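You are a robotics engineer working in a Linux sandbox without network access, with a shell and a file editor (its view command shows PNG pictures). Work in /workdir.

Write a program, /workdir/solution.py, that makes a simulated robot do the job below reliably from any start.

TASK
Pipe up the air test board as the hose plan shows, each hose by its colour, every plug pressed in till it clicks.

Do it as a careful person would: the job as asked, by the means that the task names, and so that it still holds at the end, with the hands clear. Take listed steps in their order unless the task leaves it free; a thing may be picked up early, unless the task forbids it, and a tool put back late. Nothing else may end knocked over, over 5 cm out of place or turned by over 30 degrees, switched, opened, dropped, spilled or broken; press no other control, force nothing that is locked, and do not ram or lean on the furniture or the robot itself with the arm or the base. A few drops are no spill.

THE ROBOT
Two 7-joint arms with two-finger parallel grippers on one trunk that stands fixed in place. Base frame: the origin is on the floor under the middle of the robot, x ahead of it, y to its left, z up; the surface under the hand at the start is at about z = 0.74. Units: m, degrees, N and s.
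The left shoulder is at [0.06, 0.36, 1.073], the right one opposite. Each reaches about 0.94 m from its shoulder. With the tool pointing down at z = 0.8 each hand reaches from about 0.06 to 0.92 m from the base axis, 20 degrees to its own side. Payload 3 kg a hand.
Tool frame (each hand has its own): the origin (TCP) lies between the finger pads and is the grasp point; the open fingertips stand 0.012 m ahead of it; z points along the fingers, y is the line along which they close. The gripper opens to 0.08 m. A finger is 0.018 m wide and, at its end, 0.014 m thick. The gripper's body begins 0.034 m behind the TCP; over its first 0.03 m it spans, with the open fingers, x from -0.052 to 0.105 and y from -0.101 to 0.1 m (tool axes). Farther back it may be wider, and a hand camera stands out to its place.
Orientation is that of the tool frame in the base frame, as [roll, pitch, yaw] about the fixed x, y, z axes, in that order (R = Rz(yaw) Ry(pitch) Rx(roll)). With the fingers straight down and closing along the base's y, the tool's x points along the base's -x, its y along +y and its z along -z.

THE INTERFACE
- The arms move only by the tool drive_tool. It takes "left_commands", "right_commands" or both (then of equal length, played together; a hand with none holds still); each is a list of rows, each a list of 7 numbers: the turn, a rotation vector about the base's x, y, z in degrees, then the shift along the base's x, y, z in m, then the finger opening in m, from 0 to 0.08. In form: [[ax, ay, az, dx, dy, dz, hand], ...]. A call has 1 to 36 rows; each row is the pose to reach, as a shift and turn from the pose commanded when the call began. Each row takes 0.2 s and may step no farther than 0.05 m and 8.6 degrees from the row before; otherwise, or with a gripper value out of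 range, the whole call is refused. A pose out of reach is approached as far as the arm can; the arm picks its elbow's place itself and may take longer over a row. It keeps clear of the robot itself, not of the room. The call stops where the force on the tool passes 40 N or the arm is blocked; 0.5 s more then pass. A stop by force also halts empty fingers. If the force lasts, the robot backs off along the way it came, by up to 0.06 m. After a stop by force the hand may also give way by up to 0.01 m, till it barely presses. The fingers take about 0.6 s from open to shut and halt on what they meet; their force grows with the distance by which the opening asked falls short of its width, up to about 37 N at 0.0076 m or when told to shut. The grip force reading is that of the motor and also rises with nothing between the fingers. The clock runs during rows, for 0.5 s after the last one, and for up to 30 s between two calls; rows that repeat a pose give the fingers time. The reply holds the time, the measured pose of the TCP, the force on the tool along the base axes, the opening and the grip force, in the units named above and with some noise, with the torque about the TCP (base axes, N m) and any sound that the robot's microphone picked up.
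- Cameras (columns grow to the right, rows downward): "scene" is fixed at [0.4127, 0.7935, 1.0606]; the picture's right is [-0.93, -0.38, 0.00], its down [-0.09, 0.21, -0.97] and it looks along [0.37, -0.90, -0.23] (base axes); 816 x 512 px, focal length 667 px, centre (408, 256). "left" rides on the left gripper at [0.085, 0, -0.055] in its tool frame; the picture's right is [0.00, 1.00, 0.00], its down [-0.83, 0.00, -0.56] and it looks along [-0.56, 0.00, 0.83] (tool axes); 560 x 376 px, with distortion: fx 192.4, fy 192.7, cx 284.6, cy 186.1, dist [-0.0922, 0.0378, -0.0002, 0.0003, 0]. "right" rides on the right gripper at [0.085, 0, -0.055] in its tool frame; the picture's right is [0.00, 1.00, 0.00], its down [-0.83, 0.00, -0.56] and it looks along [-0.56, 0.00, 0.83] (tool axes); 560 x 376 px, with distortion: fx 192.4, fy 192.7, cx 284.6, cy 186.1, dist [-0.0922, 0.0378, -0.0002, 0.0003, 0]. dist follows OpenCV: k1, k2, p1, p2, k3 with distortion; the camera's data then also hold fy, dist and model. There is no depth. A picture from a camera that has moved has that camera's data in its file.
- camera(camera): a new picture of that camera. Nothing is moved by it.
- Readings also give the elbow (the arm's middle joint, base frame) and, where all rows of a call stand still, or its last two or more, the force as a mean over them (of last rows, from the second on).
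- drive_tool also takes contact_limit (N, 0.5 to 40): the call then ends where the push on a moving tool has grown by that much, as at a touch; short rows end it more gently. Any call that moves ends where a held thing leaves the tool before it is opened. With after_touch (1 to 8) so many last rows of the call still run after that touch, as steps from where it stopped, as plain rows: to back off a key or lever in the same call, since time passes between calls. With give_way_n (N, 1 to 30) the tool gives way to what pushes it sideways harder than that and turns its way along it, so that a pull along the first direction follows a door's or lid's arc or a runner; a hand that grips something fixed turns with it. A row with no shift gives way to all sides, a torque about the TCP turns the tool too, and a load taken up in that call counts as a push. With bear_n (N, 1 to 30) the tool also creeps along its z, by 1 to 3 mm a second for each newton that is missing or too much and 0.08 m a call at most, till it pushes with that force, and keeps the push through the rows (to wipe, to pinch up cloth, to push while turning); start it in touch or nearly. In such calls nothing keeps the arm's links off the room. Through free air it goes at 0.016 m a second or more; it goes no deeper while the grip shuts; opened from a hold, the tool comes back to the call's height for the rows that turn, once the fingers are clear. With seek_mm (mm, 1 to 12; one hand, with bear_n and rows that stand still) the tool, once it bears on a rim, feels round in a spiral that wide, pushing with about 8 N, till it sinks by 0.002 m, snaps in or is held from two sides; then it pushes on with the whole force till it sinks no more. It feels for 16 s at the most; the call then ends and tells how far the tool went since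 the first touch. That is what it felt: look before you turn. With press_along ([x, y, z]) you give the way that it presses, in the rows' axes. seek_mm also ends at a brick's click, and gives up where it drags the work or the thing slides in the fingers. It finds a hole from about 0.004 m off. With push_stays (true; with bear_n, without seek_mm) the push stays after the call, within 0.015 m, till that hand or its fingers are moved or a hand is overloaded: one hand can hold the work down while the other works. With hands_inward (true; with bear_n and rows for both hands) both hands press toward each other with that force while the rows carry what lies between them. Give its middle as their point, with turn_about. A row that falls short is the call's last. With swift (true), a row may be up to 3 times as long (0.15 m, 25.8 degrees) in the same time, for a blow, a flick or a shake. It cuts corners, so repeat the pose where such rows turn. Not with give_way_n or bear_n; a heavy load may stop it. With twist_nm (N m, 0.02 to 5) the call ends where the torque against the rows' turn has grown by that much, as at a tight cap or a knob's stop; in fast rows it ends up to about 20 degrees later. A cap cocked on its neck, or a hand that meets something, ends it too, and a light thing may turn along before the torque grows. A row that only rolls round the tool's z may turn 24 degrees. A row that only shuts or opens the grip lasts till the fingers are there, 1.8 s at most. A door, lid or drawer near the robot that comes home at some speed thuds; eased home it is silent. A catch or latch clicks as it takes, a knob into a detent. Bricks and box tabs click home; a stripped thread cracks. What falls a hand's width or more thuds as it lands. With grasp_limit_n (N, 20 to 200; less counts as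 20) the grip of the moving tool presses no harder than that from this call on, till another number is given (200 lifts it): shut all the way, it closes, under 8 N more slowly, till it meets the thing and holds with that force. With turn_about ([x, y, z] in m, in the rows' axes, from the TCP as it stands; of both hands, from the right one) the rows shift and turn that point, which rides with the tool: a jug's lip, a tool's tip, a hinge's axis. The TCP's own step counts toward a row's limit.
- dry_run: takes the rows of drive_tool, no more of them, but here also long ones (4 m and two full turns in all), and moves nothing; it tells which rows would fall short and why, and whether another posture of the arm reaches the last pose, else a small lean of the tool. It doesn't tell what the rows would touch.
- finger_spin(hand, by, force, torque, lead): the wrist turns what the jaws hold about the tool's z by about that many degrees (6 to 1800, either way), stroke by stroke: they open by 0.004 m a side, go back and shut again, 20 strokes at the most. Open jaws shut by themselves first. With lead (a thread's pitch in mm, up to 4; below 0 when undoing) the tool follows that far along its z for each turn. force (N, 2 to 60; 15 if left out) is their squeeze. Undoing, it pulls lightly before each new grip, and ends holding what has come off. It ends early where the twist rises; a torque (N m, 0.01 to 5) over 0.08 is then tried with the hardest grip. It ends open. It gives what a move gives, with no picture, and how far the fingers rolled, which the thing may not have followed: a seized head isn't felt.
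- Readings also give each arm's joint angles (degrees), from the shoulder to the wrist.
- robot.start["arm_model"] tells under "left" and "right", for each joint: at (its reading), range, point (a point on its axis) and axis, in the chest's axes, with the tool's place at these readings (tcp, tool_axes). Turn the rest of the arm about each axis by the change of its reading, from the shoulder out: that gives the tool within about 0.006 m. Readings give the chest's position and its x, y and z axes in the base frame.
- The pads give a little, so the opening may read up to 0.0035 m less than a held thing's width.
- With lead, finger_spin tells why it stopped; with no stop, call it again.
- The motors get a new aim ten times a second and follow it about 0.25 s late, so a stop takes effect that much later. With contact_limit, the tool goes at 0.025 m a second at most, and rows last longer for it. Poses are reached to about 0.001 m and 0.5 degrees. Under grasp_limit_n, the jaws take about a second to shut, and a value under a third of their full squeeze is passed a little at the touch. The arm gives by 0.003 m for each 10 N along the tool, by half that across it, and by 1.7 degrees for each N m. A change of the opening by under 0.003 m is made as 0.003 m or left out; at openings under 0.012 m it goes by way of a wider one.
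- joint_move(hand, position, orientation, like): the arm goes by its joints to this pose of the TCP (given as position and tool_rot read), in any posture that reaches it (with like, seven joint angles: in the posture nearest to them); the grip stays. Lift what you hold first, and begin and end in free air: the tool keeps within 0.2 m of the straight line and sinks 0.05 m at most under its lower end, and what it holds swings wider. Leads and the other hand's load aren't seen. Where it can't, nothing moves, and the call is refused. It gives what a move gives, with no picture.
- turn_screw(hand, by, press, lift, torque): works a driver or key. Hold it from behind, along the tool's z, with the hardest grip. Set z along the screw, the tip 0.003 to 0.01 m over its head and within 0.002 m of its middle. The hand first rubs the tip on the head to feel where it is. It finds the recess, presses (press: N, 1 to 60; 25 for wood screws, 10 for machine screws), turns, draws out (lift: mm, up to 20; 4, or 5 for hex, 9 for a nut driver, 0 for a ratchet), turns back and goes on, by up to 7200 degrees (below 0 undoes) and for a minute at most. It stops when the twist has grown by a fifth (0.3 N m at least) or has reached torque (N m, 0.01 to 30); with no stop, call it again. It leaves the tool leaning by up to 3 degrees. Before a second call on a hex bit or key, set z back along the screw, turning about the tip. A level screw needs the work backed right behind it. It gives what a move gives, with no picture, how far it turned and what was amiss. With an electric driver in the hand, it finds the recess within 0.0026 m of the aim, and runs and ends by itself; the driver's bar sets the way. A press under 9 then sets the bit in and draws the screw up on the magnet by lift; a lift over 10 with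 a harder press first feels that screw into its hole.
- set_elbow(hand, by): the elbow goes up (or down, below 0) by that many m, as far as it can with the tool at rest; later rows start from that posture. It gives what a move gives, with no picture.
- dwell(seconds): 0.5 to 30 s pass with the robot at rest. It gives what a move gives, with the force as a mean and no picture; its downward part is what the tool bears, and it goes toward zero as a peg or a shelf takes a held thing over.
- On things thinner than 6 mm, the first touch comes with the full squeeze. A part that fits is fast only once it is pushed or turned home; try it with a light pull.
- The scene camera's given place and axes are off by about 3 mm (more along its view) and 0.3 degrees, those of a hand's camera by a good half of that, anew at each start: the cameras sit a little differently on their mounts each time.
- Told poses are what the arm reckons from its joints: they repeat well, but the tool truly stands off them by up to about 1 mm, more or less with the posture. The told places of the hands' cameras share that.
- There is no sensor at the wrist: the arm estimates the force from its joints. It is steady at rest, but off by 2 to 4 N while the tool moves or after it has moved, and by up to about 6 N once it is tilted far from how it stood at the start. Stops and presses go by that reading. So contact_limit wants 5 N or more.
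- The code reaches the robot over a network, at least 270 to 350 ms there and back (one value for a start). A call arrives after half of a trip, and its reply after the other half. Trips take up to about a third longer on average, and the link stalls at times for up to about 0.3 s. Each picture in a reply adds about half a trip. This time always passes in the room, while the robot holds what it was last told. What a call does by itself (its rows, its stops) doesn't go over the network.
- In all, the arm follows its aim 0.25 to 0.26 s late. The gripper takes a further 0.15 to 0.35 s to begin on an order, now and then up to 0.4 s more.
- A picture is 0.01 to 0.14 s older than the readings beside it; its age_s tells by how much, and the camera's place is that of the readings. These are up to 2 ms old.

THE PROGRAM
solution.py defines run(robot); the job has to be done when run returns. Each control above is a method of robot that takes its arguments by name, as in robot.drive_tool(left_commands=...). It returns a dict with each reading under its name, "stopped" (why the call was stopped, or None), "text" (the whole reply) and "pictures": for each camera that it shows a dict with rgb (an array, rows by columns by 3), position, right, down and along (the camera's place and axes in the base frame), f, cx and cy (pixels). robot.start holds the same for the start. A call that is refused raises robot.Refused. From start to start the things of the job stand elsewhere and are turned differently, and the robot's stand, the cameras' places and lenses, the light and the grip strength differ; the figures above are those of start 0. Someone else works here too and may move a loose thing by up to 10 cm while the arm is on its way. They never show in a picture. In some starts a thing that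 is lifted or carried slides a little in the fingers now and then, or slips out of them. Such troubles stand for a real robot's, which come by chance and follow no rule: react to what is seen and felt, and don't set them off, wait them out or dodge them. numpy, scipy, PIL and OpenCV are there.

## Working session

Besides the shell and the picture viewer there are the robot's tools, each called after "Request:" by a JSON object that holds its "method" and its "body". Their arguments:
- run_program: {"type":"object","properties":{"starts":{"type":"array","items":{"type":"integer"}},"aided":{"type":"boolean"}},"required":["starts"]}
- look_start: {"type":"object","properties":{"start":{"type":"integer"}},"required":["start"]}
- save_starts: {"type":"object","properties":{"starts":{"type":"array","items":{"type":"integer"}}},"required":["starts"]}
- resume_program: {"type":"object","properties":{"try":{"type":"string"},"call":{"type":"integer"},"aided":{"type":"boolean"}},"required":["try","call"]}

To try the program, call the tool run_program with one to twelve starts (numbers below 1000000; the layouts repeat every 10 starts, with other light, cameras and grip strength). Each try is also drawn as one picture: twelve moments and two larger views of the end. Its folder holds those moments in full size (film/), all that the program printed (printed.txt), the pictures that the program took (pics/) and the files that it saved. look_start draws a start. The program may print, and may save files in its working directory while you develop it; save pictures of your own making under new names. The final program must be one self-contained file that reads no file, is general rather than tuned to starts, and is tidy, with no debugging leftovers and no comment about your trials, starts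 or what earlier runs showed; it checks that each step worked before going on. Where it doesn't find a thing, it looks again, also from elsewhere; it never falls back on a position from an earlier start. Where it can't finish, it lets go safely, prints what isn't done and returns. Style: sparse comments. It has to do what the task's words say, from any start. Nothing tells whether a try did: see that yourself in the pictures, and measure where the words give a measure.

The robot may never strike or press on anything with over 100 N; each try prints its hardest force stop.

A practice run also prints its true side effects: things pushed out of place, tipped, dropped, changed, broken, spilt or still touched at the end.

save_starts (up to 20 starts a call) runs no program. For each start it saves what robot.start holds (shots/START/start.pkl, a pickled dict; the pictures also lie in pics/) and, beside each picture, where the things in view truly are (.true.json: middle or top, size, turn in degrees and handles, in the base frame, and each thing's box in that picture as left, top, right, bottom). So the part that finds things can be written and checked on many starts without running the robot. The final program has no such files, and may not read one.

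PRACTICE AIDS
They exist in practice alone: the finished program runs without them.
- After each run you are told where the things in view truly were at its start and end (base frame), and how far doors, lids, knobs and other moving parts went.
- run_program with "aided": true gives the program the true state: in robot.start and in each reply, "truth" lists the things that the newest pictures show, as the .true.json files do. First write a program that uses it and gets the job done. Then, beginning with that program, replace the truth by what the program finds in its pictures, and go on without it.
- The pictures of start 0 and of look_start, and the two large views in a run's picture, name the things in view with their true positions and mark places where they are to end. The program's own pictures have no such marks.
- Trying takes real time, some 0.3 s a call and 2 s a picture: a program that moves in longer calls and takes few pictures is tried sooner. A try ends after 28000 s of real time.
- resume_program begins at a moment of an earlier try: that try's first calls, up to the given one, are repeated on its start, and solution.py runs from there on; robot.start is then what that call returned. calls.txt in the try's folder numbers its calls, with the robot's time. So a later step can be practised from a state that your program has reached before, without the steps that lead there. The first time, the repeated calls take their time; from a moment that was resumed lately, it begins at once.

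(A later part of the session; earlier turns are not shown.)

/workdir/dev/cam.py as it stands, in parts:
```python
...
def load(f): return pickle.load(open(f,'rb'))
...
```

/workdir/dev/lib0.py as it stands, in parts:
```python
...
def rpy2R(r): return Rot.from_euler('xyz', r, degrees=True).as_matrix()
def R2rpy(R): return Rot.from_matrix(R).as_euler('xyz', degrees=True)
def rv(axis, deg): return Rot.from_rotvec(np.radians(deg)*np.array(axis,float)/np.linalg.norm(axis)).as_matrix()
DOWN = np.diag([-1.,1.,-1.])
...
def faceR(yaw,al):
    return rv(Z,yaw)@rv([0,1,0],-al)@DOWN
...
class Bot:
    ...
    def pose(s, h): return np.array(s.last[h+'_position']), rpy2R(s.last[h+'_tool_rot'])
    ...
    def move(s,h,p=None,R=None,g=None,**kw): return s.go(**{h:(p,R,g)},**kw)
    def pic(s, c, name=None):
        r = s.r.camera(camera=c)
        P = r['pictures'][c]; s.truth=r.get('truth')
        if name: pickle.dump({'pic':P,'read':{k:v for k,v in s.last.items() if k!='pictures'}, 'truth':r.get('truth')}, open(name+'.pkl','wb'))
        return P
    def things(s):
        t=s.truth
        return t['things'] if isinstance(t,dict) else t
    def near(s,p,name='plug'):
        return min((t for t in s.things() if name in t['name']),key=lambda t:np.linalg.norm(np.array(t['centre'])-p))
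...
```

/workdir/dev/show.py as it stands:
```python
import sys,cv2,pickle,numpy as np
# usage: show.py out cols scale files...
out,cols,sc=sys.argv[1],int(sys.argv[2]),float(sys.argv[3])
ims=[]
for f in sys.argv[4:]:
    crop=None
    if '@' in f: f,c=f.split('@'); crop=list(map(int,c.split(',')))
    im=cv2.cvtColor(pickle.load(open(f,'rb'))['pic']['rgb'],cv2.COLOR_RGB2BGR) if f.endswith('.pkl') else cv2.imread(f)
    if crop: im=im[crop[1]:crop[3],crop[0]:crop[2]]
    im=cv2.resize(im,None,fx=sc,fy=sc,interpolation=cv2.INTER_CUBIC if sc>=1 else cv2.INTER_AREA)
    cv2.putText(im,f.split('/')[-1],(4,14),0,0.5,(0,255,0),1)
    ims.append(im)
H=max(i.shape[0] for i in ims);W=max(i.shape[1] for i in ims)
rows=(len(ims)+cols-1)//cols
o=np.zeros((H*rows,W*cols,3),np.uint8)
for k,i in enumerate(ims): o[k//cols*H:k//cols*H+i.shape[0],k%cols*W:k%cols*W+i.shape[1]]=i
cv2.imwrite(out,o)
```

View /workdir/v/a.png

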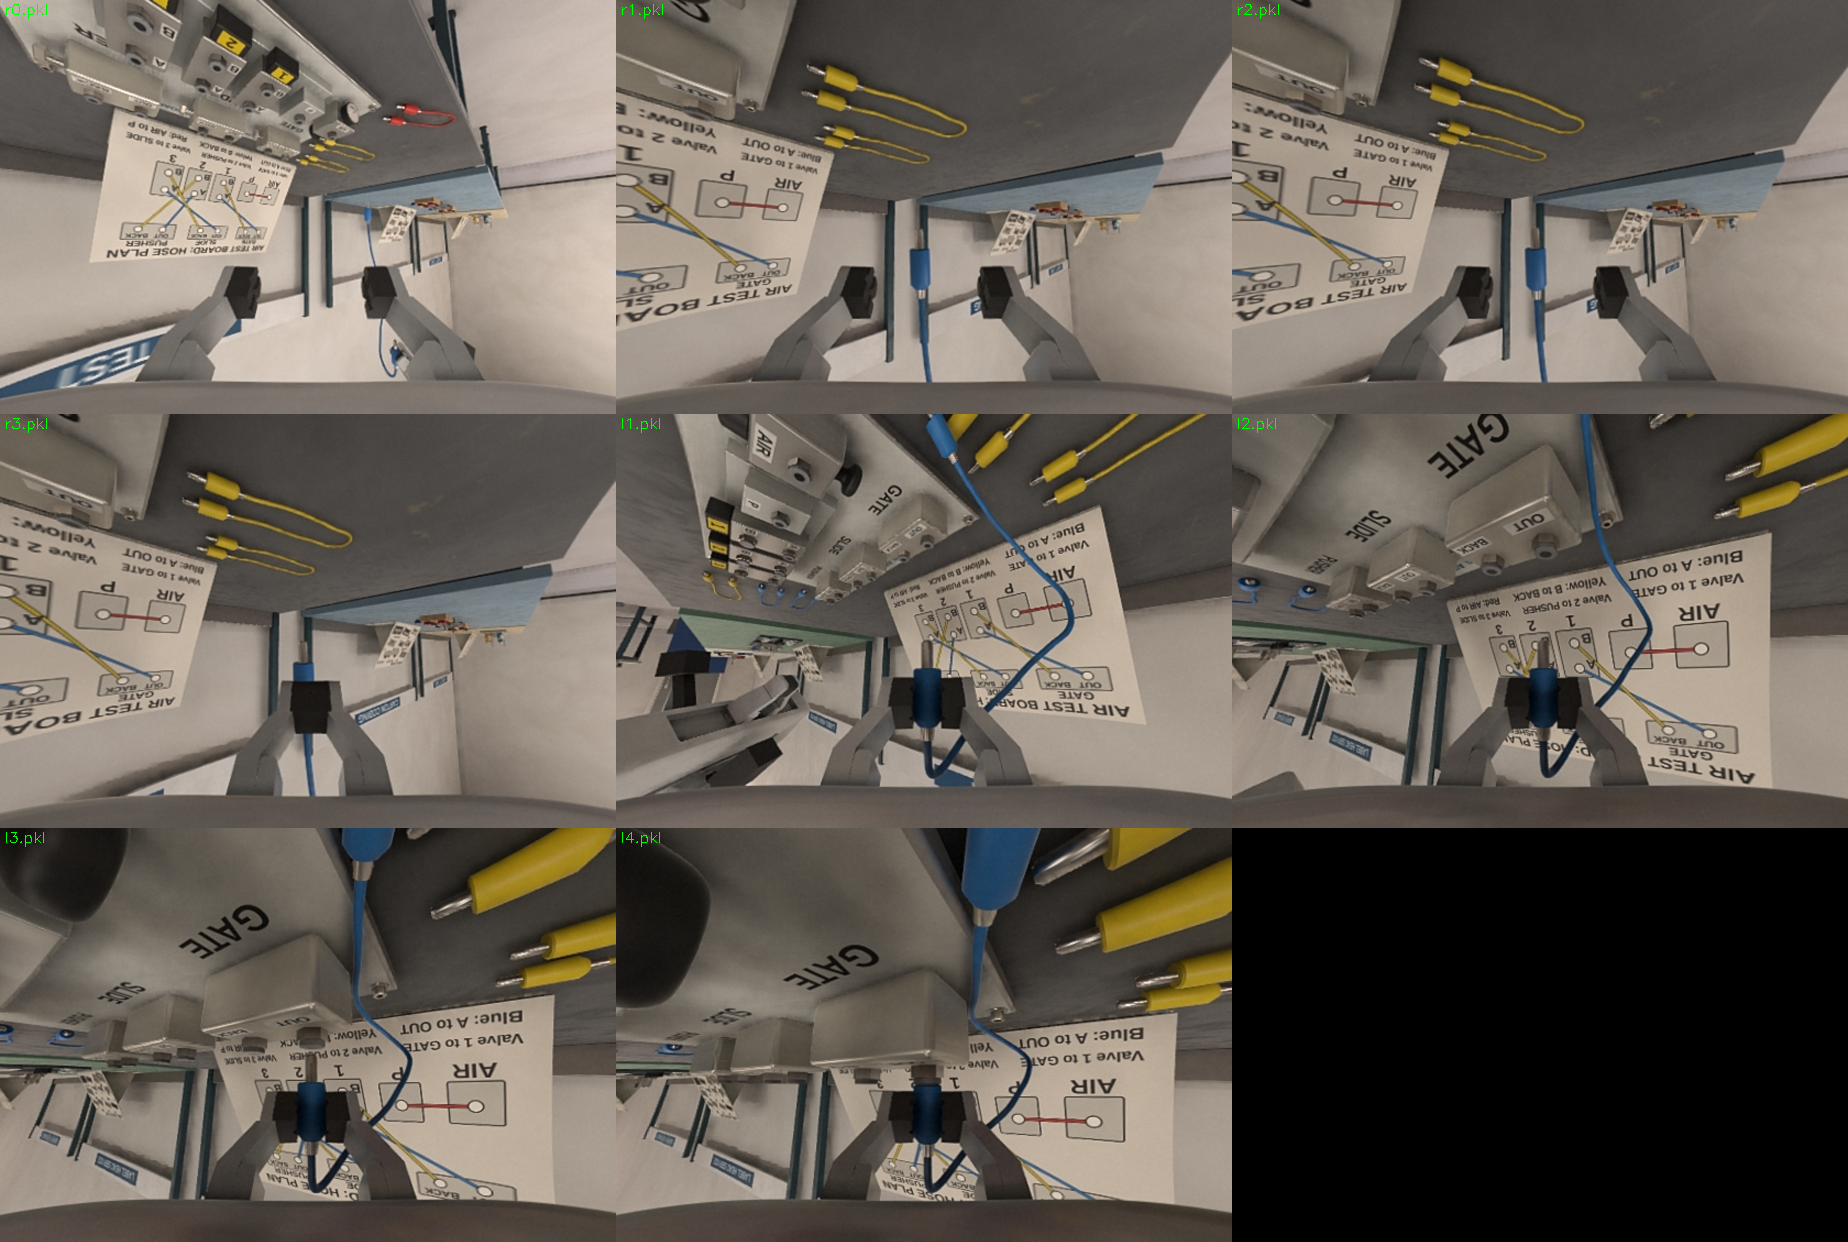

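View /workdir/v/b.png

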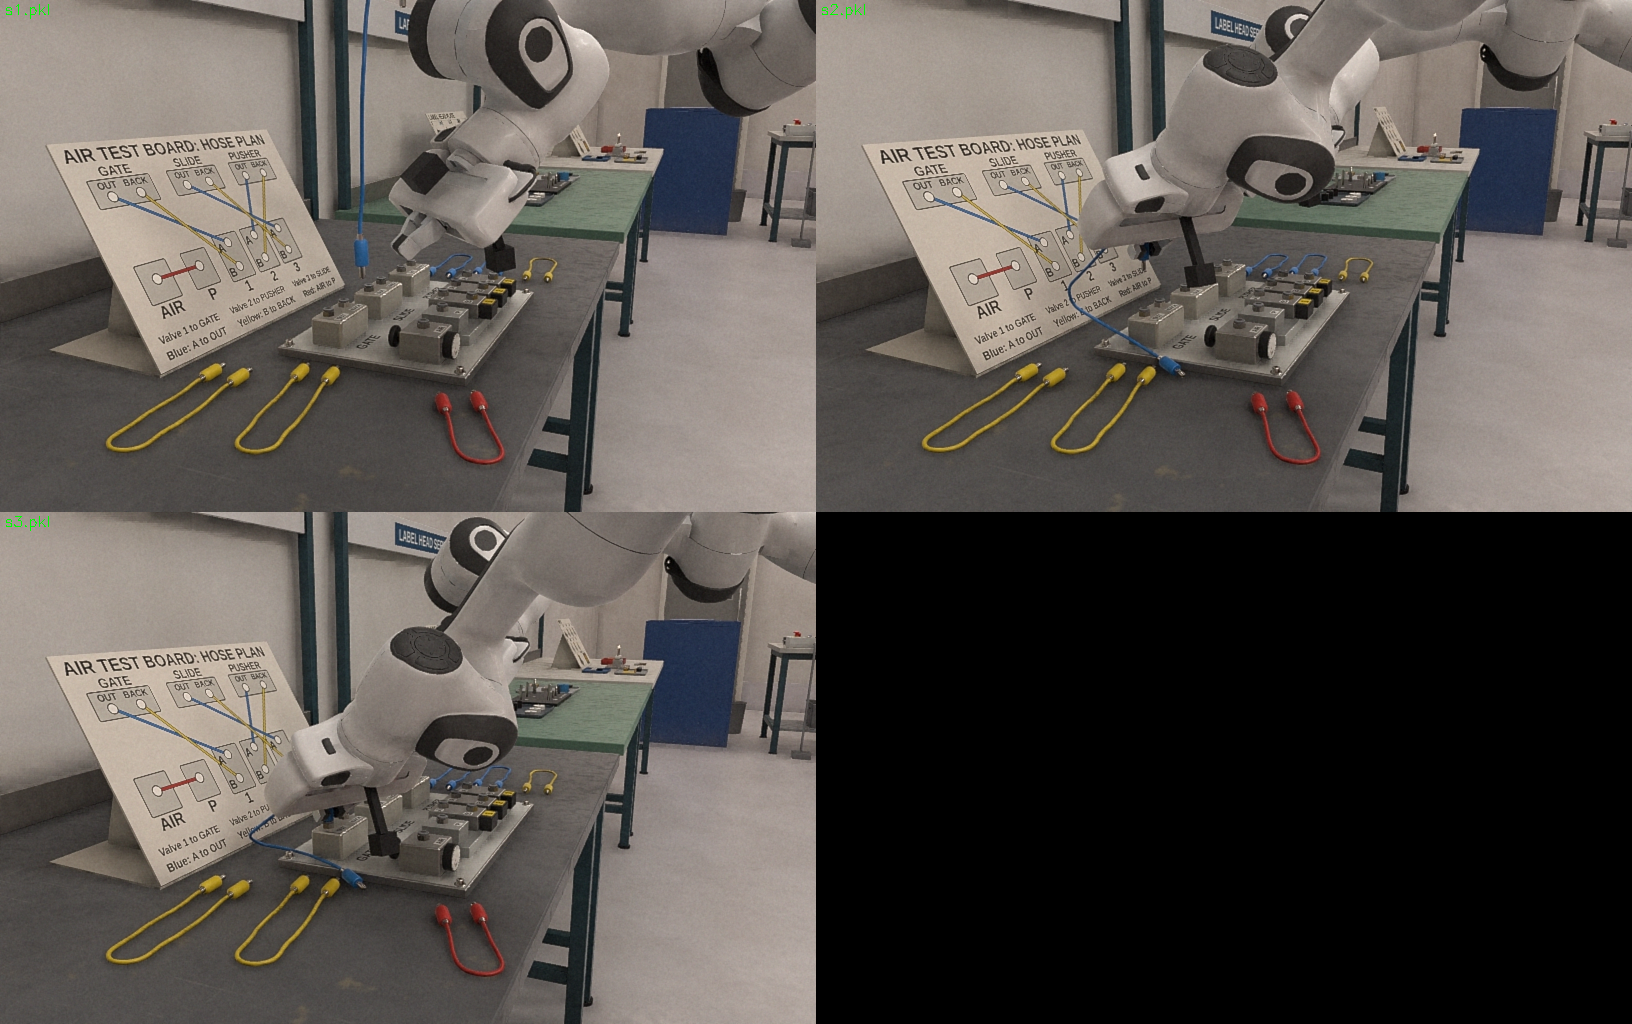

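```bash
cd /workdir; python3 -c "
import pickle
for n in ['p3','r0','r1','r2','l1','l2','l4']:
    r=pickle.load(open(f'runs/006_start0/{n}.pkl','rb'))['read']
    print(n,r['left_joint angles'],r['right_joint angles'],r['right_elbow'])
print(r.keys())
"
```

```text
p3 [-0.5, 42.8, 10.2, 110.7, 99.6, 31.2, 34.1] [20.9, 3.4, 11.9, 134.2, 114.2, 9.4, -123.3] [0.1472, -0.309, 1.3839]
r0 [3.5, -7.0, 6.7, 123.3, 41.7, 35.5, -62.9] [20.9, 3.4, 11.9, 134.2, 114.3, 9.4, -123.3] [0.1472, -0.309, 1.3839]
r1 [3.5, -7.0, 6.7, 123.2, 41.7, 35.5, -62.9] [25.7, 68.4, 46.9, 47.3, 117.1, -32.6, -154.3] [0.318, -0.1691, 1.137]
r2 [3.5, -7.0, 6.7, 123.2, 41.7, 35.5, -62.9] [31.9, 69.1, 32.6, 37.4, 140.2, -31.6, -168.1] [0.308, -0.1531, 1.121]
l1 [5.3, 27.3, 13.7, 109.3, 60.0, 14.7, -84.1] [-9.3, 51.8, 52.0, 78.0, 137.3, -22.2, -178.0] [0.3461, -0.341, 1.229]
l2 [22.7, 47.1, 1.7, 89.5, 52.9, 4.0, -58.3] [-17.0, 64.9, 62.5, 67.1, 145.1, -33.0, -208.0] [0.3701, -0.379, 1.173]
l4 [16.3, 56.4, 11.2, 84.1, 53.6, -2.9, -65.4] [-17.1, 65.0, 62.6, 67.0, 145.0, -33.1, -208.1] [0.3712, -0.3792, 1.1718]
dict_keys(['stopped', 'text', 'time_s', 'left_position', 'left_tool_rot', 'left_contact_force', 'left_moment', 'left_grip_width', 'left_grip_force', 'left_joint angles', 'left_elbow', 'right_position', 'right_tool_rot', 'right_contact_force', 'right_moment', 'right_grip_width', 'right_grip_force', 'right_joint angles', 'right_elbow', "left joints allow a turn about the tool's z of", 'chest position', 'chest axes', 'heard', 'truth'])
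```

```bash
cd /workdir; cat > dev/kin.py <<'EOF'
import numpy as np, pickle
from scipy.spatial.transform import Rotation as Rot
def rodr(a,t):
    K=np.array([[0,-a[2],a[1]],[a[2],0,-a[0]],[-a[1],a[0],0]]); return np.eye(3)+np.sin(t)*K+(1-np.cos(t))*K@K
def logR(R):
    v=np.array([R[2,1]-R[1,2],R[0,2]-R[2,0],R[1,0]-R[0,1]])/2; s=np.linalg.norm(v); c=(np.trace(R)-1)/2
    return v*(np.arctan2(s,c)/s) if s>1e-9 else v
class Arm:
    def __init__(s,start,h):
        m=start['arm_model'][h]; s.at=np.radians(m['at']); s.lim=np.radians(m['range']); c=np.array(start['chest position'])
        s.pt=np.array(m['point'])+c; s.ax=np.array(m['axis']); s.ax/=np.linalg.norm(s.ax,axis=1)[:,None]
        s.tcp=np.array(m['tcp'])+c; u,_,v=np.linalg.svd(np.array(m['tool_axes']).T); s.R=u@v
    def fk(s,q):
        R=np.eye(3); t=np.zeros(3); P=[];A=[]
        for i in range(7):
            P.append(R@s.pt[i]+t); A.append(R@s.ax[i])
            Q=rodr(s.ax[i],q[i]-s.at[i]); t=t+R@(s.pt[i]-Q@s.pt[i]); R=R@Q
        p=R@s.tcp+t; P=np.array(P);A=np.array(A)
        return p,R@s.R,np.vstack([np.cross(A,p-P).T,A.T]),P,A
    def step(s,q,p,R,W=None,lam=1e-3,null=None):
        a,B,J,_,_=s.fk(q); e=np.r_[p-a,logR(R@B.T)]
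        W=np.ones(7) if W is None else W
        Ji=(J*W).T@np.linalg.inv((J*W)@J.T+lam**2*np.eye(6)); dq=Ji@e
        if null is not None: dq+=(np.eye(7)-Ji@J)@null
        return dq,e
    def track(s,q,p,R,n=40,gain=0,q0=None,W=None):
        a,B,_,_,_=s.fk(q); w=logR(R@B.T); Q=[]
        for k in range(1,n+1):
            pk=a+(p-a)*k/n; Rk=Rot.from_rotvec(w*k/n).as_matrix()@B
            for it in range(3):
                dq,e=s.step(q,pk,Rk,W,null=None if not gain or it else gain*(q0-q)); q=q+dq
            Q.append(q)
        return np.array(Q)
EOF
cat > dev/t4.py <<'EOF'
import sys; sys.path.insert(0,'dev')
from kin import *
from lib0 import *
np.set_printoptions(precision=1,suppress=True,linewidth=160)
st=pickle.load(open('shots/0/start.pkl','rb'))
A={h:Arm(st,h) for h in H}
rd=lambda n:pickle.load(open(f'runs/006_start0/{n}.pkl','rb'))['read']
def cmp(h,a,b):
    q=np.radians(a[h+'_joint angles']); p=np.array(b[h+'_position']); R=rpy2R(b[h+'_tool_rot'])
    print(h,'true',np.array(b[h+'_joint angles']), 'fkerr',(A[h].fk(np.radians(b[h+'_joint angles']))[0]-p)*1000)
    for g in (0,0.003,0.02,0.1):
        print('  ',g,np.degrees(A[h].track(q,p,R,gain=g,q0=A[h].lim.mean(1))[-1]),np.degrees(A[h].track(q,p,R,gain=g,q0=A[h].at)[-1]))
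cmp('right',st,rd('r0')); cmp('right',rd('r0'),rd('r1')); cmp('left',rd('r0'),rd('l1')); cmp('left',rd('l1'),rd('l2')); cmp('left',rd('l2'),rd('l3'));cmp('right',rd('r3'),rd('l1'))
EOF
python3 dev/t4.py
```

```text
right true [  20.9    3.4   11.9  134.2  114.3    9.4 -123.3] fkerr [ 0.2 -0.6 -0.2]
   0 [  20.8    3.4   12.   134.2  114.     9.4 -123.1] [  20.8    3.4   12.   134.2  114.     9.4 -123.1]
   0.003 [  20.5    3.4   12.3  134.2  114.     9.4 -123.1] [  20.8    3.4   12.1  134.2  114.     9.4 -123.1]
   0.02 [  19.3    3.4   13.6  134.2  114.1    9.4 -123.2] [  20.7    3.4   12.2  134.2  114.     9.4 -123.1]
   0.1 [  17.9    3.4   15.   134.2  114.1    9.3 -123.3] [  20.4    3.4   12.5  134.2  114.     9.4 -123.1]
right true [  25.7   68.4   46.9   47.3  117.1  -32.6 -154.3] fkerr [-0.4  0.6  0.6]
   0 [  23.    70.8   55.    48.9  106.5  -35.1 -150.4] [  23.    70.8   55.    48.9  106.5  -35.1 -150.4]
   0.003 [  22.4   71.4   57.    49.2  104.1  -35.8 -149.7] [  22.4   71.5   57.1   49.3  103.9  -35.9 -149.6]
   0.02 [ 50.3  47.6  -3.5  85.6  65.9  -0.3 -61.9] [ 50.9  47.7  -4.2  85.4  66.9   0.1 -62.5]
   0.1 [ 45.1  47.1   2.8  87.8  53.7  -3.3 -53.7] [ 43.4  47.    4.5  88.8  48.1  -4.2 -49.4]
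left true [  5.3  27.3  13.7 109.3  60.   14.7 -84.1] fkerr [-0.2  0.1 -0.8]
   0 [  5.6  27.2  13.4 109.3  60.4  14.7 -84.4] [  5.6  27.2  13.4 109.3  60.4  14.7 -84.4]
   0.003 [  5.3  27.3  13.8 109.3  60.1  14.6 -84.2] [  5.   27.3  14.  109.3  59.9  14.5 -84.1]
   0.02 [  3.7  27.4  15.5 109.5  58.9  14.  -83.5] [  1.9  27.6  17.5 109.7  57.3  13.4 -82.6]
   0.1 [ -1.6  28.1  21.4 110.1  54.1  12.1 -80.7] [-11.8  30.2  32.1 111.8  41.7   8.5 -72.6]
left true [ 22.7  47.1   1.7  89.5  52.9   4.  -58.3] fkerr [-0.2 -0.8  0.4]
   0 [ 23.   47.2   1.3  89.3  53.8   4.3 -58.9] [ 23.   47.2   1.3  89.3  53.8   4.3 -58.9]
   0.003 [ 22.1  47.1   2.4  89.6  51.9   3.7 -57.7] [ 21.2  47.1   3.4  89.9  50.    3.3 -56.5]
   0.02 [ 17.9  47.1   6.9  91.1  42.2   1.7 -51. ] [ 13.6  47.2  10.9  92.9  29.1  -0.2 -41. ]
   0.1 [ 11.4  47.3  12.5  93.7  21.   -0.9 -34.5] [ 4.9 48.4 16.1 94.5 -9.9 -1.4 -8.7]
left true [ 19.   53.1   7.2  86.1  53.7   0.3 -62.5] fkerr [-0.5 -0.9 -0. ]
   0 [ 19.3  53.1   6.8  85.9  54.4   0.5 -62.8] [ 19.3  53.1   6.8  85.9  54.4   0.5 -62.8]
   0.003 [ 18.   53.1   8.2  86.5  50.9  -0.3 -60.5] [ 16.9  53.2   9.4  87.1  47.7  -0.9 -58.2]
   0.02 [ 13.5  53.3  12.5  89.   35.7  -2.7 -48.9] [ 10.   53.5  14.4  91.1  17.7  -4.1 -33.6]
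   0.1 [  9.8  53.5  14.5  91.2  16.4  -4.2 -32.5] [  5.6  54.4  14.9  91.4 -13.1  -4.3  -6.4]
right true [  -9.3   51.8   52.    78.   137.3  -22.2 -178. ] fkerr [-0.1  0.3 -0.3]
   0 [  -7.7   50.8   48.2   76.5  145.9  -21.7 -185. ] [  -7.7   50.8   48.2   76.5  145.9  -21.7 -185. ]
   0.003 [ -10.1   52.4   53.9   78.7  133.2  -22.7 -174.9] [ -10.7   52.8   55.2   79.2  130.4  -23.  -172.6]
   0.02 [ -16.8   60.3   69.2   84.1  104.4  -29.5 -155.4] [ -17.6   62.    71.4   84.5  101.2  -31.  -154. ]
   0.1 [ -17.4   61.7   71.    84.4  101.8  -30.7 -154.3] [ -18.1   63.4   73.    84.7   99.   -32.2 -153.3]
```

```bash
cd /workdir; cat >> dev/lib0.py <<'EOF'
def inhand(b,h,cam=None,name=None):
    b.pic(cam or h,name); q,Q=b.pose(h); t=b.near(q); c=np.array(t['centre'])
    ends=[np.array(e) for u in b.things() if 'air hose' in u['name'] for e in u['corners']]
    e=min(ends,key=lambda e:np.linalg.norm(e-c)); d=(c-e); L=np.linalg.norm(d); d=Q.T@d/L
    print('   inhand centre',np.round(Q.T@(c-q)*1000,1),'alpha',round(np.degrees(np.arctan2(d[0],d[2])),1),'dy',round(d[1],2),round(L,4),'tilt',t['tilt'],'c',t['centre'])
    return Q.T@(c-q),t
EOF
cat > dev/m5.py <<'EOF'
def run(robot):
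    b = Bot(robot)
    p,R=b.pose('left')
    b.move('left',p+Z*0.08)
    R=rv(Z,90)@DOWN
    print(R)
    tip=np.array([0.0139,0,0.0294])
    T=np.array([0.68,0.102+0.0025+0.004,0.7875-0.004])-R@tip
    b.move('left',T+Z*0.02,R); inhand(b,'left')
    b.move('left',T,step=0.01)
    for k in range(1,7):
        b.move('left',T+[0,-0.0035*k,0.0005*k]); inhand(b,'left',name=f'v{k}')
    b.move('left',T+[0,0,0.03]); inhand(b,'left',name='v7')
    b.pic('scene','s1')
    t=time.time()
    r=robot.joint_move(hand='left',position=[0.65,0.22,1.17],orientation=list(R2rpy(faceR(-20,15))),like=[3,-7,6,123,0,45,0])
    print(r['text'][:900],time.time()-t); b.last=r; inhand(b,'left',name='v8')
EOF
cat dev/lib0.py dev/m5.py > solution.py
```

```text
(no output)
```

Request:
{"method": "resume_program", "body": {"try": "runs/006_start0", "call": 5, "aided": true}}

```text
start 0: the program ran to its end; ended at 31 s after 21 calls; force stops 0; side effects: ab blue1 a is still touched; picture: runs/007_start0/film.png
truly, at the start (base frame, m): blue air hose middle [0.643, 0.302, 0.743]; blue hose plug middle [0.678, 0.207, 0.747], turned 31.0 degrees; blue hose plug middle [0.71, 0.226, 0.747], turned -150.0 degrees; blue air hose middle [0.732, -0.446, 0.743]; blue hose plug middle [0.703, -0.349, 0.747], turned 6.0 degrees; blue hose plug middle [0.741, -0.345, 0.747], turned -175.0 degrees; blue air hose middle [0.807, -0.415, 0.743]; blue hose plug middle [0.783, -0.317, 0.747], turned 3.0 degrees; blue hose plug middle [0.821, -0.315, 0.747], turned -178.0 degrees; yellow air hose middle [0.643, -0.453, 0.743]; yellow hose plug middle [0.613, -0.356, 0.747], turned -179.0 degrees; yellow hose plug middle [0.651, -0.352, 0.747], turned -176.0 degrees; yellow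 air hose middle [0.769, 0.268, 0.743]; yellow hose plug middle [0.765, 0.167, 0.747], turned 10.0 degrees; yellow hose plug middle [0.803, 0.172, 0.747], turned -173.0 degrees; yellow air hose middle [0.877, 0.311, 0.743]
truly, at the end (base frame, m): blue air hose middle [0.694, 0.227, 1.079]; blue hose plug middle [0.66, 0.217, 1.159], turned 166.0 degrees; blue hose plug middle [0.701, 0.209, 0.909], turned -6.0 degrees; blue air hose middle [0.732, -0.446, 0.743]; blue hose plug middle [0.703, -0.349, 0.747], turned 6.0 degrees; blue hose plug middle [0.741, -0.345, 0.747], turned -175.0 degrees; blue air hose middle [0.807, -0.415, 0.743]; blue hose plug middle [0.783, -0.317, 0.747], turned 3.0 degrees; blue hose plug middle [0.821, -0.315, 0.747], turned -178.0 degrees; yellow air hose middle [0.643, -0.453, 0.743]; yellow hose plug middle [0.613, -0.356, 0.747], turned -179.0 degrees; yellow hose plug middle [0.651, -0.352, 0.747], turned -176.0 degrees; yellow air hose middle [0.769, 0.268, 0.743]; yellow hose plug middle [0.765, 0.167, 0.747], turned 11.0 degrees; yellow hose plug middle [0.803, 0.172, 0.747], turned -173.0 degrees; yellow air hose middle [0.877, 0.311, 0.743]
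.22044605e-16  0.00000000e+00]
 [ 0.00000000e+00  0.00000000e+00 -1.00000000e+00]]
go left [0.68   0.1231 0.8322] err [ 0.   0.7 -0.7] 0.3 F [0.1, 0.5, 0.4] g 0.0125 36.9 t 12.6 4.8
   inhand centre [-0.9  1.  12.2] alpha 39.7 dy 0.0 0.022 tilt 41 c [0.679, 0.124, 0.82]
go left [0.68   0.1227 0.8128] err [ 0.   0.3 -0.1] 0.2 F [-0.7, -0.1, 0.7] g 0.0125 37.3 t 14.7 2.5
go left [0.6803 0.1209 0.8132] err [ 0.3  2.  -0.2] 0.3 F [0.6, 2.5, 0.6] g 0.0125 37.2 t 15.8 2.0
   inhand centre [-1.1  0.3 12.2] alpha 41.3 dy 0.0 0.0213 tilt 41 c [0.68, 0.122, 0.801]
go left [0.6803 0.1202 0.8135] err [ 0.3  4.8 -0.4] 0.6 F [-0.1, 6.9, 0.7] g 0.0125 37.3 t 17.4 1.6
   inhand centre [-1.7  0.3 12.5] alpha 40.0 dy 0.0 0.022 tilt 40 c [0.68, 0.122, 0.801]
go left [0.6806 0.1161 0.8151] err [0.6 4.2 0.7] 0.6 F [-0.1, 7.0, 2.9] g 0.0128 36.6 t 19.0 1.8
   inhand centre [-2.8  0.6 13.1] alpha 28.2 dy 0.0 0.0215 tilt 29 c [0.68, 0.119, 0.802]
go left [0.6797 0.1117 0.8154] err [-0.3  3.3  0.5] 0.5 F [1.0, 5.2, 2.2] g 0.0128 37.0 t 20.6 2.0
   inhand centre [-4.2  0.7 13.4] alpha 22.2 dy 0.05 0.0216 tilt 22 c [0.679, 0.116, 0.802]
go left [0.68   0.1087 0.8159] err [0.  3.8 0.5] 0.5 F [0.0, 5.8, 1.9] g 0.0131 36.3 t 22.3 2.6
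   inhand centre [-5.2 -0.1 13.9] alpha 16.3 dy -0.0 0.0218 tilt 16 c [0.68, 0.114, 0.802]
go left [0.6801 0.1046 0.8167] err [0.1 3.2 0.8] 0.5 F [0.0, 4.8, 1.9] g 0.0131 36.9 t 23.9 2.2
   inhand centre [-7.3  0.1 13.8] alpha 5.8 dy 0.0 0.0211 tilt 8 c [0.68, 0.112, 0.803]
go left [0.6803 0.123  0.8431] err [0.3 0.6 0.2] 0.2 F [0.7, -0.9, 0.9] g 0.0131 37.1 t 25.6 2.4
   inhand centre [-7.   0.3 14.1] alpha 8.1 dy 0.0 0.0212 tilt 8 c [0.68, 0.13, 0.829]
time_s: 30.4
left_position: [0.65, 0.2205, 1.1703]
left_tool_rot: [180.0, 14.7, 160.1]
left_contact_force: [1.4, -1.0, 1.7]
left_moment: [0.14, 0.06, -0.11]
left_grip_width: 0.0131
left_grip_force: 37.5
left_joint angles: [19.6, -0.7, -6.7, 108.9, 2.0, 57.2, -7.9]
left_elbow: [0.137, 0.343, 1.3899]
right_position: [0.5498, -0.1003, 0.98]
right_tool_rot: [179.7, 47.2, -135.1]
right_contact_force: [-1.9, -0.5, -3.0]
right_moment: [0.31, -0.16, 0.0]
right_grip_width: 0.0499
right_grip_force: 0.1
right_joint angles: [20.9, 3.4, 11.9, 134.2, 114.2, 9.4, -123.3]
right_elbow: [0.1469, -0.309, 1.384]
chest position: [-0.0, -0.0001, 1.073]
chest axes: [[1.0, 0.0001, 0.0], [-0.0001, 1.0, 0.0], [0.0, 0.0, 1.0]] 7.695990562438965
   inhand centre [-7.4  0.1 13.6] alpha 7.0 dy 0.05 0.0212 tilt 7 c [0.66, 0.217, 1.159]
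```

```bash
cd /workdir; R=$(ls -d runs/*/ | tail -1); echo $R; cut -c1-200 $R/printed.txt; python3 dev/show.py v/a.png 3 1.1 $R/v1.pkl $R/v3.pkl $R/v6.pkl $R/v7.pkl $R/v8.pkl $R/s1.pkl@150,50,710,426
```

```text
runs/007_start0/
go left [0.6738 0.2141 0.8365] err [-0.2  0.7  0.1] 0.1 F [2.3, -0.1, -0.6] g 0.0125 37.2 t 10.2 2.1
[[-2.22044605e-16 -1.00000000e+00  0.00000000e+00]
 [-1.00000000e+00  2.22044605e-16  0.00000000e+00]
 [ 0.00000000e+00  0.00000000e+00 -1.00000000e+00]]
go left [0.68   0.1231 0.8322] err [ 0.   0.7 -0.7] 0.3 F [0.1, 0.5, 0.4] g 0.0125 36.9 t 12.6 4.8
   inhand centre [-0.9  1.  12.2] alpha 39.7 dy 0.0 0.022 tilt 41 c [0.679, 0.124, 0.82]
go left [0.68   0.1227 0.8128] err [ 0.   0.3 -0.1] 0.2 F [-0.7, -0.1, 0.7] g 0.0125 37.3 t 14.7 2.5
go left [0.6803 0.1209 0.8132] err [ 0.3  2.  -0.2] 0.3 F [0.6, 2.5, 0.6] g 0.0125 37.2 t 15.8 2.0
   inhand centre [-1.1  0.3 12.2] alpha 41.3 dy 0.0 0.0213 tilt 41 c [0.68, 0.122, 0.801]
go left [0.6803 0.1202 0.8135] err [ 0.3  4.8 -0.4] 0.6 F [-0.1, 6.9, 0.7] g 0.0125 37.3 t 17.4 1.6
   inhand centre [-1.7  0.3 12.5] alpha 40.0 dy 0.0 0.022 tilt 40 c [0.68, 0.122, 0.801]
go left [0.6806 0.1161 0.8151] err [0.6 4.2 0.7] 0.6 F [-0.1, 7.0, 2.9] g 0.0128 36.6 t 19.0 1.8
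   inhand centre [-2.8  0.6 13.1] alpha 28.2 dy 0.0 0.0215 tilt 29 c [0.68, 0.119, 0.802]
go left [0.6797 0.1117 0.8154] err [-0.3  3.3  0.5] 0.5 F [1.0, 5.2, 2.2] g 0.0128 37.0 t 20.6 2.0
   inhand centre [-4.2  0.7 13.4] alpha 22.2 dy 0.05 0.0216 tilt 22 c [0.679, 0.116, 0.802]
go left [0.68   0.1087 0.8159] err [0.  3.8 0.5] 0.5 F [0.0, 5.8, 1.9] g 0.0131 36.3 t 22.3 2.6
   inhand centre [-5.2 -0.1 13.9] alpha 16.3 dy -0.0 0.0218 tilt 16 c [0.68, 0.114, 0.802]
go left [0.6801 0.1046 0.8167] err [0.1 3.2 0.8] 0.5 F [0.0, 4.8, 1.9] g 0.0131 36.9 t 23.9 2.2
   inhand centre [-7.3  0.1 13.8] alpha 5.8 dy 0.0 0.0211 tilt 8 c [0.68, 0.112, 0.803]
go left [0.6803 0.123  0.8431] err [0.3 0.6 0.2] 0.2 F [0.7, -0.9, 0.9] g 0.0131 37.1 t 25.6 2.4
   inhand centre [-7.   0.3 14.1] alpha 8.1 dy 0.0 0.0212 tilt 8 c [0.68, 0.13, 0.829]
time_s: 30.4
left_position: [0.65, 0.2205, 1.1703]
left_tool_rot: [180.0, 14.7, 160.1]
left_contact_force: [1.4, -1.0, 1.7]
left_moment: [0.14, 0.06, -0.11]
left_grip_width: 0.0131
left_grip_force: 37.5
left_joint angles: [19.6, -0.7, -6.7, 108.9, 2.0, 57.2, -7.9]
left_elbow: [0.137, 0.343, 1.3899]
right_position: [0.5498, -0.1003, 0.98]
right_tool_rot: [179.7, 47.2, -135.1]
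right_contact_force: [-1.9, -0.5, -3.0]
right_moment: [0.31, -0.16, 0.0]
right_grip_width: 0.0499
right_grip_force: 0.1
right_joint angles: [20.9, 3.4, 11.9, 134.2, 114.2, 9.4, -123.3]
right_elbow: [0.1469, -0.309, 1.384]
chest position: [-0.0, -0.0001, 1.073]
chest axes: [[1.0, 0.0001, 0.0], [-0.0001, 1.0, 0.0], [0.0, 0.0, 1.0]] 7.695990562438965
   inhand centre [-7.4  0.1 13.6] alpha 7.0 dy 0.05 0.0212 tilt 7 c [0.66, 0.217, 1.159]
```

```bash
cd /workdir; cat > dev/m6.py <<'EOF'
def run(robot):
    b = Bot(robot)
    tip=np.array([-0.0072,0,0.0138])+0.0235*np.array([0.135,0,0.99])
    R=faceR(0,7.7)
    P=np.array([0.8127,0.085,0.7965])
    b.move('left',[0.78,0.2,1.1],R)
    b.move('left',P+Z*0.05-R@tip,R); b.pic('left','w0')
    b.move('left',P+Z*0.02-R@tip,R); b.pic('left','w1')
    for dx,dy in ((0,0),(0,1.5),(0,3),(0,-1.5),(0,-3),(1.5,0),(3,0),(-1.5,0),(-3,0)):
        o=np.array([dx,dy,0])/1000
        b.move('left',P+o+Z*0.004-R@tip,R,hold=1); q0=b.pose('left')[0]; f0=np.array(b.last['left_contact_force'])
        b.move('left',P+o-Z*0.0045-R@tip,R,step=0.003,hold=2); q=b.pose('left')[0]
        print('RES',dx,dy,'start',np.round((q0+R@tip-P)*1000,1),'end',np.round((q+R@tip-P)*1000,1),np.round(b.last['left_contact_force']-f0,1))
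        b.move('left',P+o+Z*0.004-R@tip,R)
    inhand(b,'left',name='w2')
EOF
cat dev/lib0.py dev/m6.py > solution.py
```

```text
(no output)
```

Request:
{"method": "resume_program", "body": {"try": "runs/007_start0", "call": 26, "aided": true}}

```text
start 0: the program ran to its end; ended at 76 s after 33 calls; force stops 0; side effects: ab blue1 a is still touched; picture: runs/008_start0/film.png
truly, at the start (base frame, m): blue air hose middle [0.643, 0.302, 0.743]; blue hose plug middle [0.678, 0.207, 0.747], turned 31.0 degrees; blue hose plug middle [0.71, 0.226, 0.747], turned -150.0 degrees; blue air hose middle [0.732, -0.446, 0.743]; blue hose plug middle [0.703, -0.349, 0.747], turned 6.0 degrees; blue hose plug middle [0.741, -0.345, 0.747], turned -175.0 degrees; blue air hose middle [0.807, -0.415, 0.743]; blue hose plug middle [0.783, -0.317, 0.747], turned 3.0 degrees; blue hose plug middle [0.821, -0.315, 0.747], turned -178.0 degrees; yellow air hose middle [0.643, -0.453, 0.743]; yellow hose plug middle [0.613, -0.356, 0.747], turned -179.0 degrees; yellow hose plug middle [0.651, -0.352, 0.747], turned -176.0 degrees; yellow air hose middle [0.769, 0.268, 0.743]; yellow hose plug middle [0.765, 0.167, 0.747], turned 10.0 degrees; yellow hose plug middle [0.803, 0.172, 0.747], turned -173.0 degrees; yellow air hose middle [0.877, 0.311, 0.743]
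truly, at the end (base frame, m): blue air hose middle [0.874, 0.089, 0.809]; blue hose plug middle [0.809, 0.084, 0.823], turned -174.0 degrees; blue hose plug middle [0.821, 0.156, 0.748], turned -157.0 degrees; blue air hose middle [0.732, -0.446, 0.743]; blue hose plug middle [0.703, -0.349, 0.747], turned 6.0 degrees; blue hose plug middle [0.741, -0.345, 0.747], turned -175.0 degrees; blue air hose middle [0.807, -0.415, 0.743]; blue hose plug middle [0.783, -0.317, 0.747], turned 3.0 degrees; blue hose plug middle [0.821, -0.315, 0.747], turned -178.0 degrees; yellow air hose middle [0.643, -0.453, 0.743]; yellow hose plug middle [0.613, -0.356, 0.747], turned -179.0 degrees; yellow hose plug middle [0.651, -0.352, 0.747], turned -176.0 degrees; yellow air hose middle [0.769, 0.268, 0.743]; yellow hose plug middle [0.765, 0.167, 0.747], turned 17.0 degrees; yellow hose plug middle [0.802, 0.172, 0.747], turned -172.0 degrees; yellow air hose middle [0.877, 0.311, 0.743]
 -0.5, 5.4] g 0.0131 37.1 t 48.9 4.1
RES 0 3 start [-0.3  2.8  3.5] end [-0.5  1.5 -2.1] [-1.1 -0.6  3.7]
go left [0.8037 0.088  0.8365] err [-0.  -0.  -0.2] 0.5 F [1.7, -0.4, 0.9] g 0.0131 37.0 t 50.2 1.8
go left [0.8035 0.0829 0.8364] err [-0.2 -0.6 -0.3] 0.4 F [2.1, -0.3, 0.8] g 0.0131 36.7 t 51.4 2.3
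go left [0.8041 0.0831 0.8343] err [ 0.4 -0.4  6.1] 0.6 F [-2.0, 1.6, 9.9] g 0.0131 36.9 t 53.3 2.6
RES 0 -1.5 start [-0.2 -2.1  3.7] end [ 0.4 -1.9  1.6] [-4.1  1.9  9.1]
go left [0.8027 0.0834 0.8358] err [-1.  -0.1 -0.9] 0.4 F [1.6, -0.1, 0.1] g 0.0131 36.7 t 54.4 2.1
go left [0.8034 0.0817 0.8359] err [-0.3 -0.3 -0.8] 0.4 F [1.4, 0.6, 0.6] g 0.0131 37.2 t 55.7 2.0
go left [0.8039 0.0817 0.8342] err [ 0.2 -0.3  6. ] 0.6 F [-2.7, 2.1, 9.8] g 0.0131 37.8 t 57.5 2.7
RES 0 -3 start [-0.3 -3.3  3.2] end [ 0.2 -3.3  1.5] [-4.1  1.5  9.2]
go left [0.8038 0.0821 0.8364] err [ 0.1  0.1 -0.3] 0.4 F [0.7, 0.2, 0.0] g 0.0131 37.2 t 58.6 1.5
go left [0.8046 0.0846 0.836 ] err [-0.6 -0.4 -0.7] 0.4 F [0.9, -0.2, 0.0] g 0.0131 36.9 t 59.9 2.5
go left [0.8048 0.0848 0.8328] err [-0.4 -0.2  4.6] 0.5 F [-3.2, 2.7, 9.0] g 0.0131 37.1 t 61.7 2.4
RES 1.5 0 start [ 0.9 -0.4  3.3] end [ 1.1 -0.2  0.1] [-4.1  2.9  9. ]
go left [0.8046 0.0849 0.8355] err [-0.6 -0.1 -1.2] 0.4 F [0.7, 1.1, 0.4] g 0.0131 36.9 t 62.8 1.6
go left [0.8064 0.0851 0.8362] err [-0.3  0.1 -0.5] 0.4 F [0.7, 0.8, 0.5] g 0.0131 37.2 t 64.1 2.0
go left [0.8062 0.0852 0.8332] err [-0.5  0.2  5. ] 0.5 F [-3.4, 2.3, 9.3] g 0.0131 36.8 t 65.9 3.1
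RES 3 0 start [2.7 0.1 3.5] end [2.5 0.2 0.5] [-4.1  1.5  8.8]
go left [0.8063 0.0849 0.8363] err [-0.4 -0.1 -0.4] 0.4 F [0.8, 0.8, 1.1] g 0.0131 36.8 t 67.0 1.7
go left [0.802  0.0845 0.8361] err [-0.2 -0.5 -0.6] 0.4 F [0.4, 0.5, 0.5] g 0.0131 36.7 t 68.3 2.0
go left [0.8034 0.0857 0.8325] err [1.2 0.7 4.3] 0.9 F [2.2, 1.7, 7.7] g 0.0131 36.8 t 70.2 2.7
RES -1.5 0 start [-1.7 -0.5  3.4] end [-0.3  0.7 -0.2] [1.8 1.2 7.2]
go left [0.8015 0.085  0.8358] err [-0.7  0.  -0.9] 0.5 F [0.9, 0.1, 0.4] g 0.0131 37.6 t 71.2 2.2
go left [0.8003 0.0844 0.8362] err [-0.4 -0.6 -0.5] 0.4 F [1.1, 0.5, 0.7] g 0.0131 37.2 t 72.5 1.9
go left [0.8006 0.0845 0.8342] err [-0.1 -0.5  6. ] 0.6 F [-2.5, 2.1, 10.5] g 0.0131 37.0 t 74.4 2.3
RES -3 0 start [-3.4 -0.6  3.5] end [-3.1 -0.5  1.5] [-3.6  1.6  9.8]
go left [0.8004 0.0847 0.8362] err [-0.3 -0.3 -0.5] 0.4 F [0.9, -0.1, 0.3] g 0.0131 37.5 t 75.5 1.6
   inhand centre [-6.7 -0.7 14.3] alpha 10.7 dy -0.0 0.022 tilt 3 c [0.809, 0.084, 0.823]
```

```bash
cd /workdir; tail -3 runs/007_start0/calls.txt; R=$(ls -d runs/*/ | tail -1); echo $R; grep -E "RES|inhand|heard" $R/printed.txt; python3 dev/show.py v/a.png 3 1.1 $R/w0.pkl $R/w1.pkl $R/w2.pkl runs/007_start0/v1.pkl runs/007_start0/v4.pkl runs/007_start0/s1.pkl@150,50,710,426
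```

```text
24 26.6 s camera
25 30.4 s joint_move
26 30.8 s camera
runs/008_start0/
RES 0 0 start [-0.4 -0.4  3.7] end [ 0.1 -0.3  0.3] [-4.4  2.4  8.4]
RES 0 1.5 start [-0.2  1.6  2.9] end [-0.3  1.1 -2. ] [-2.3  0.9  4.4]
RES 0 3 start [-0.3  2.8  3.5] end [-0.5  1.5 -2.1] [-1.1 -0.6  3.7]
RES 0 -1.5 start [-0.2 -2.1  3.7] end [ 0.4 -1.9  1.6] [-4.1  1.9  9.1]
RES 0 -3 start [-0.3 -3.3  3.2] end [ 0.2 -3.3  1.5] [-4.1  1.5  9.2]
RES 1.5 0 start [ 0.9 -0.4  3.3] end [ 1.1 -0.2  0.1] [-4.1  2.9  9. ]
RES 3 0 start [2.7 0.1 3.5] end [2.5 0.2 0.5] [-4.1  1.5  8.8]
RES -1.5 0 start [-1.7 -0.5  3.4] end [-0.3  0.7 -0.2] [1.8 1.2 7.2]
RES -3 0 start [-3.4 -0.6  3.5] end [-3.1 -0.5  1.5] [-3.6  1.6  9.8]
   inhand centre [-6.7 -0.7 14.3] alpha 10.7 dy -0.0 0.022 tilt 3 c [0.809, 0.084, 0.823]
```

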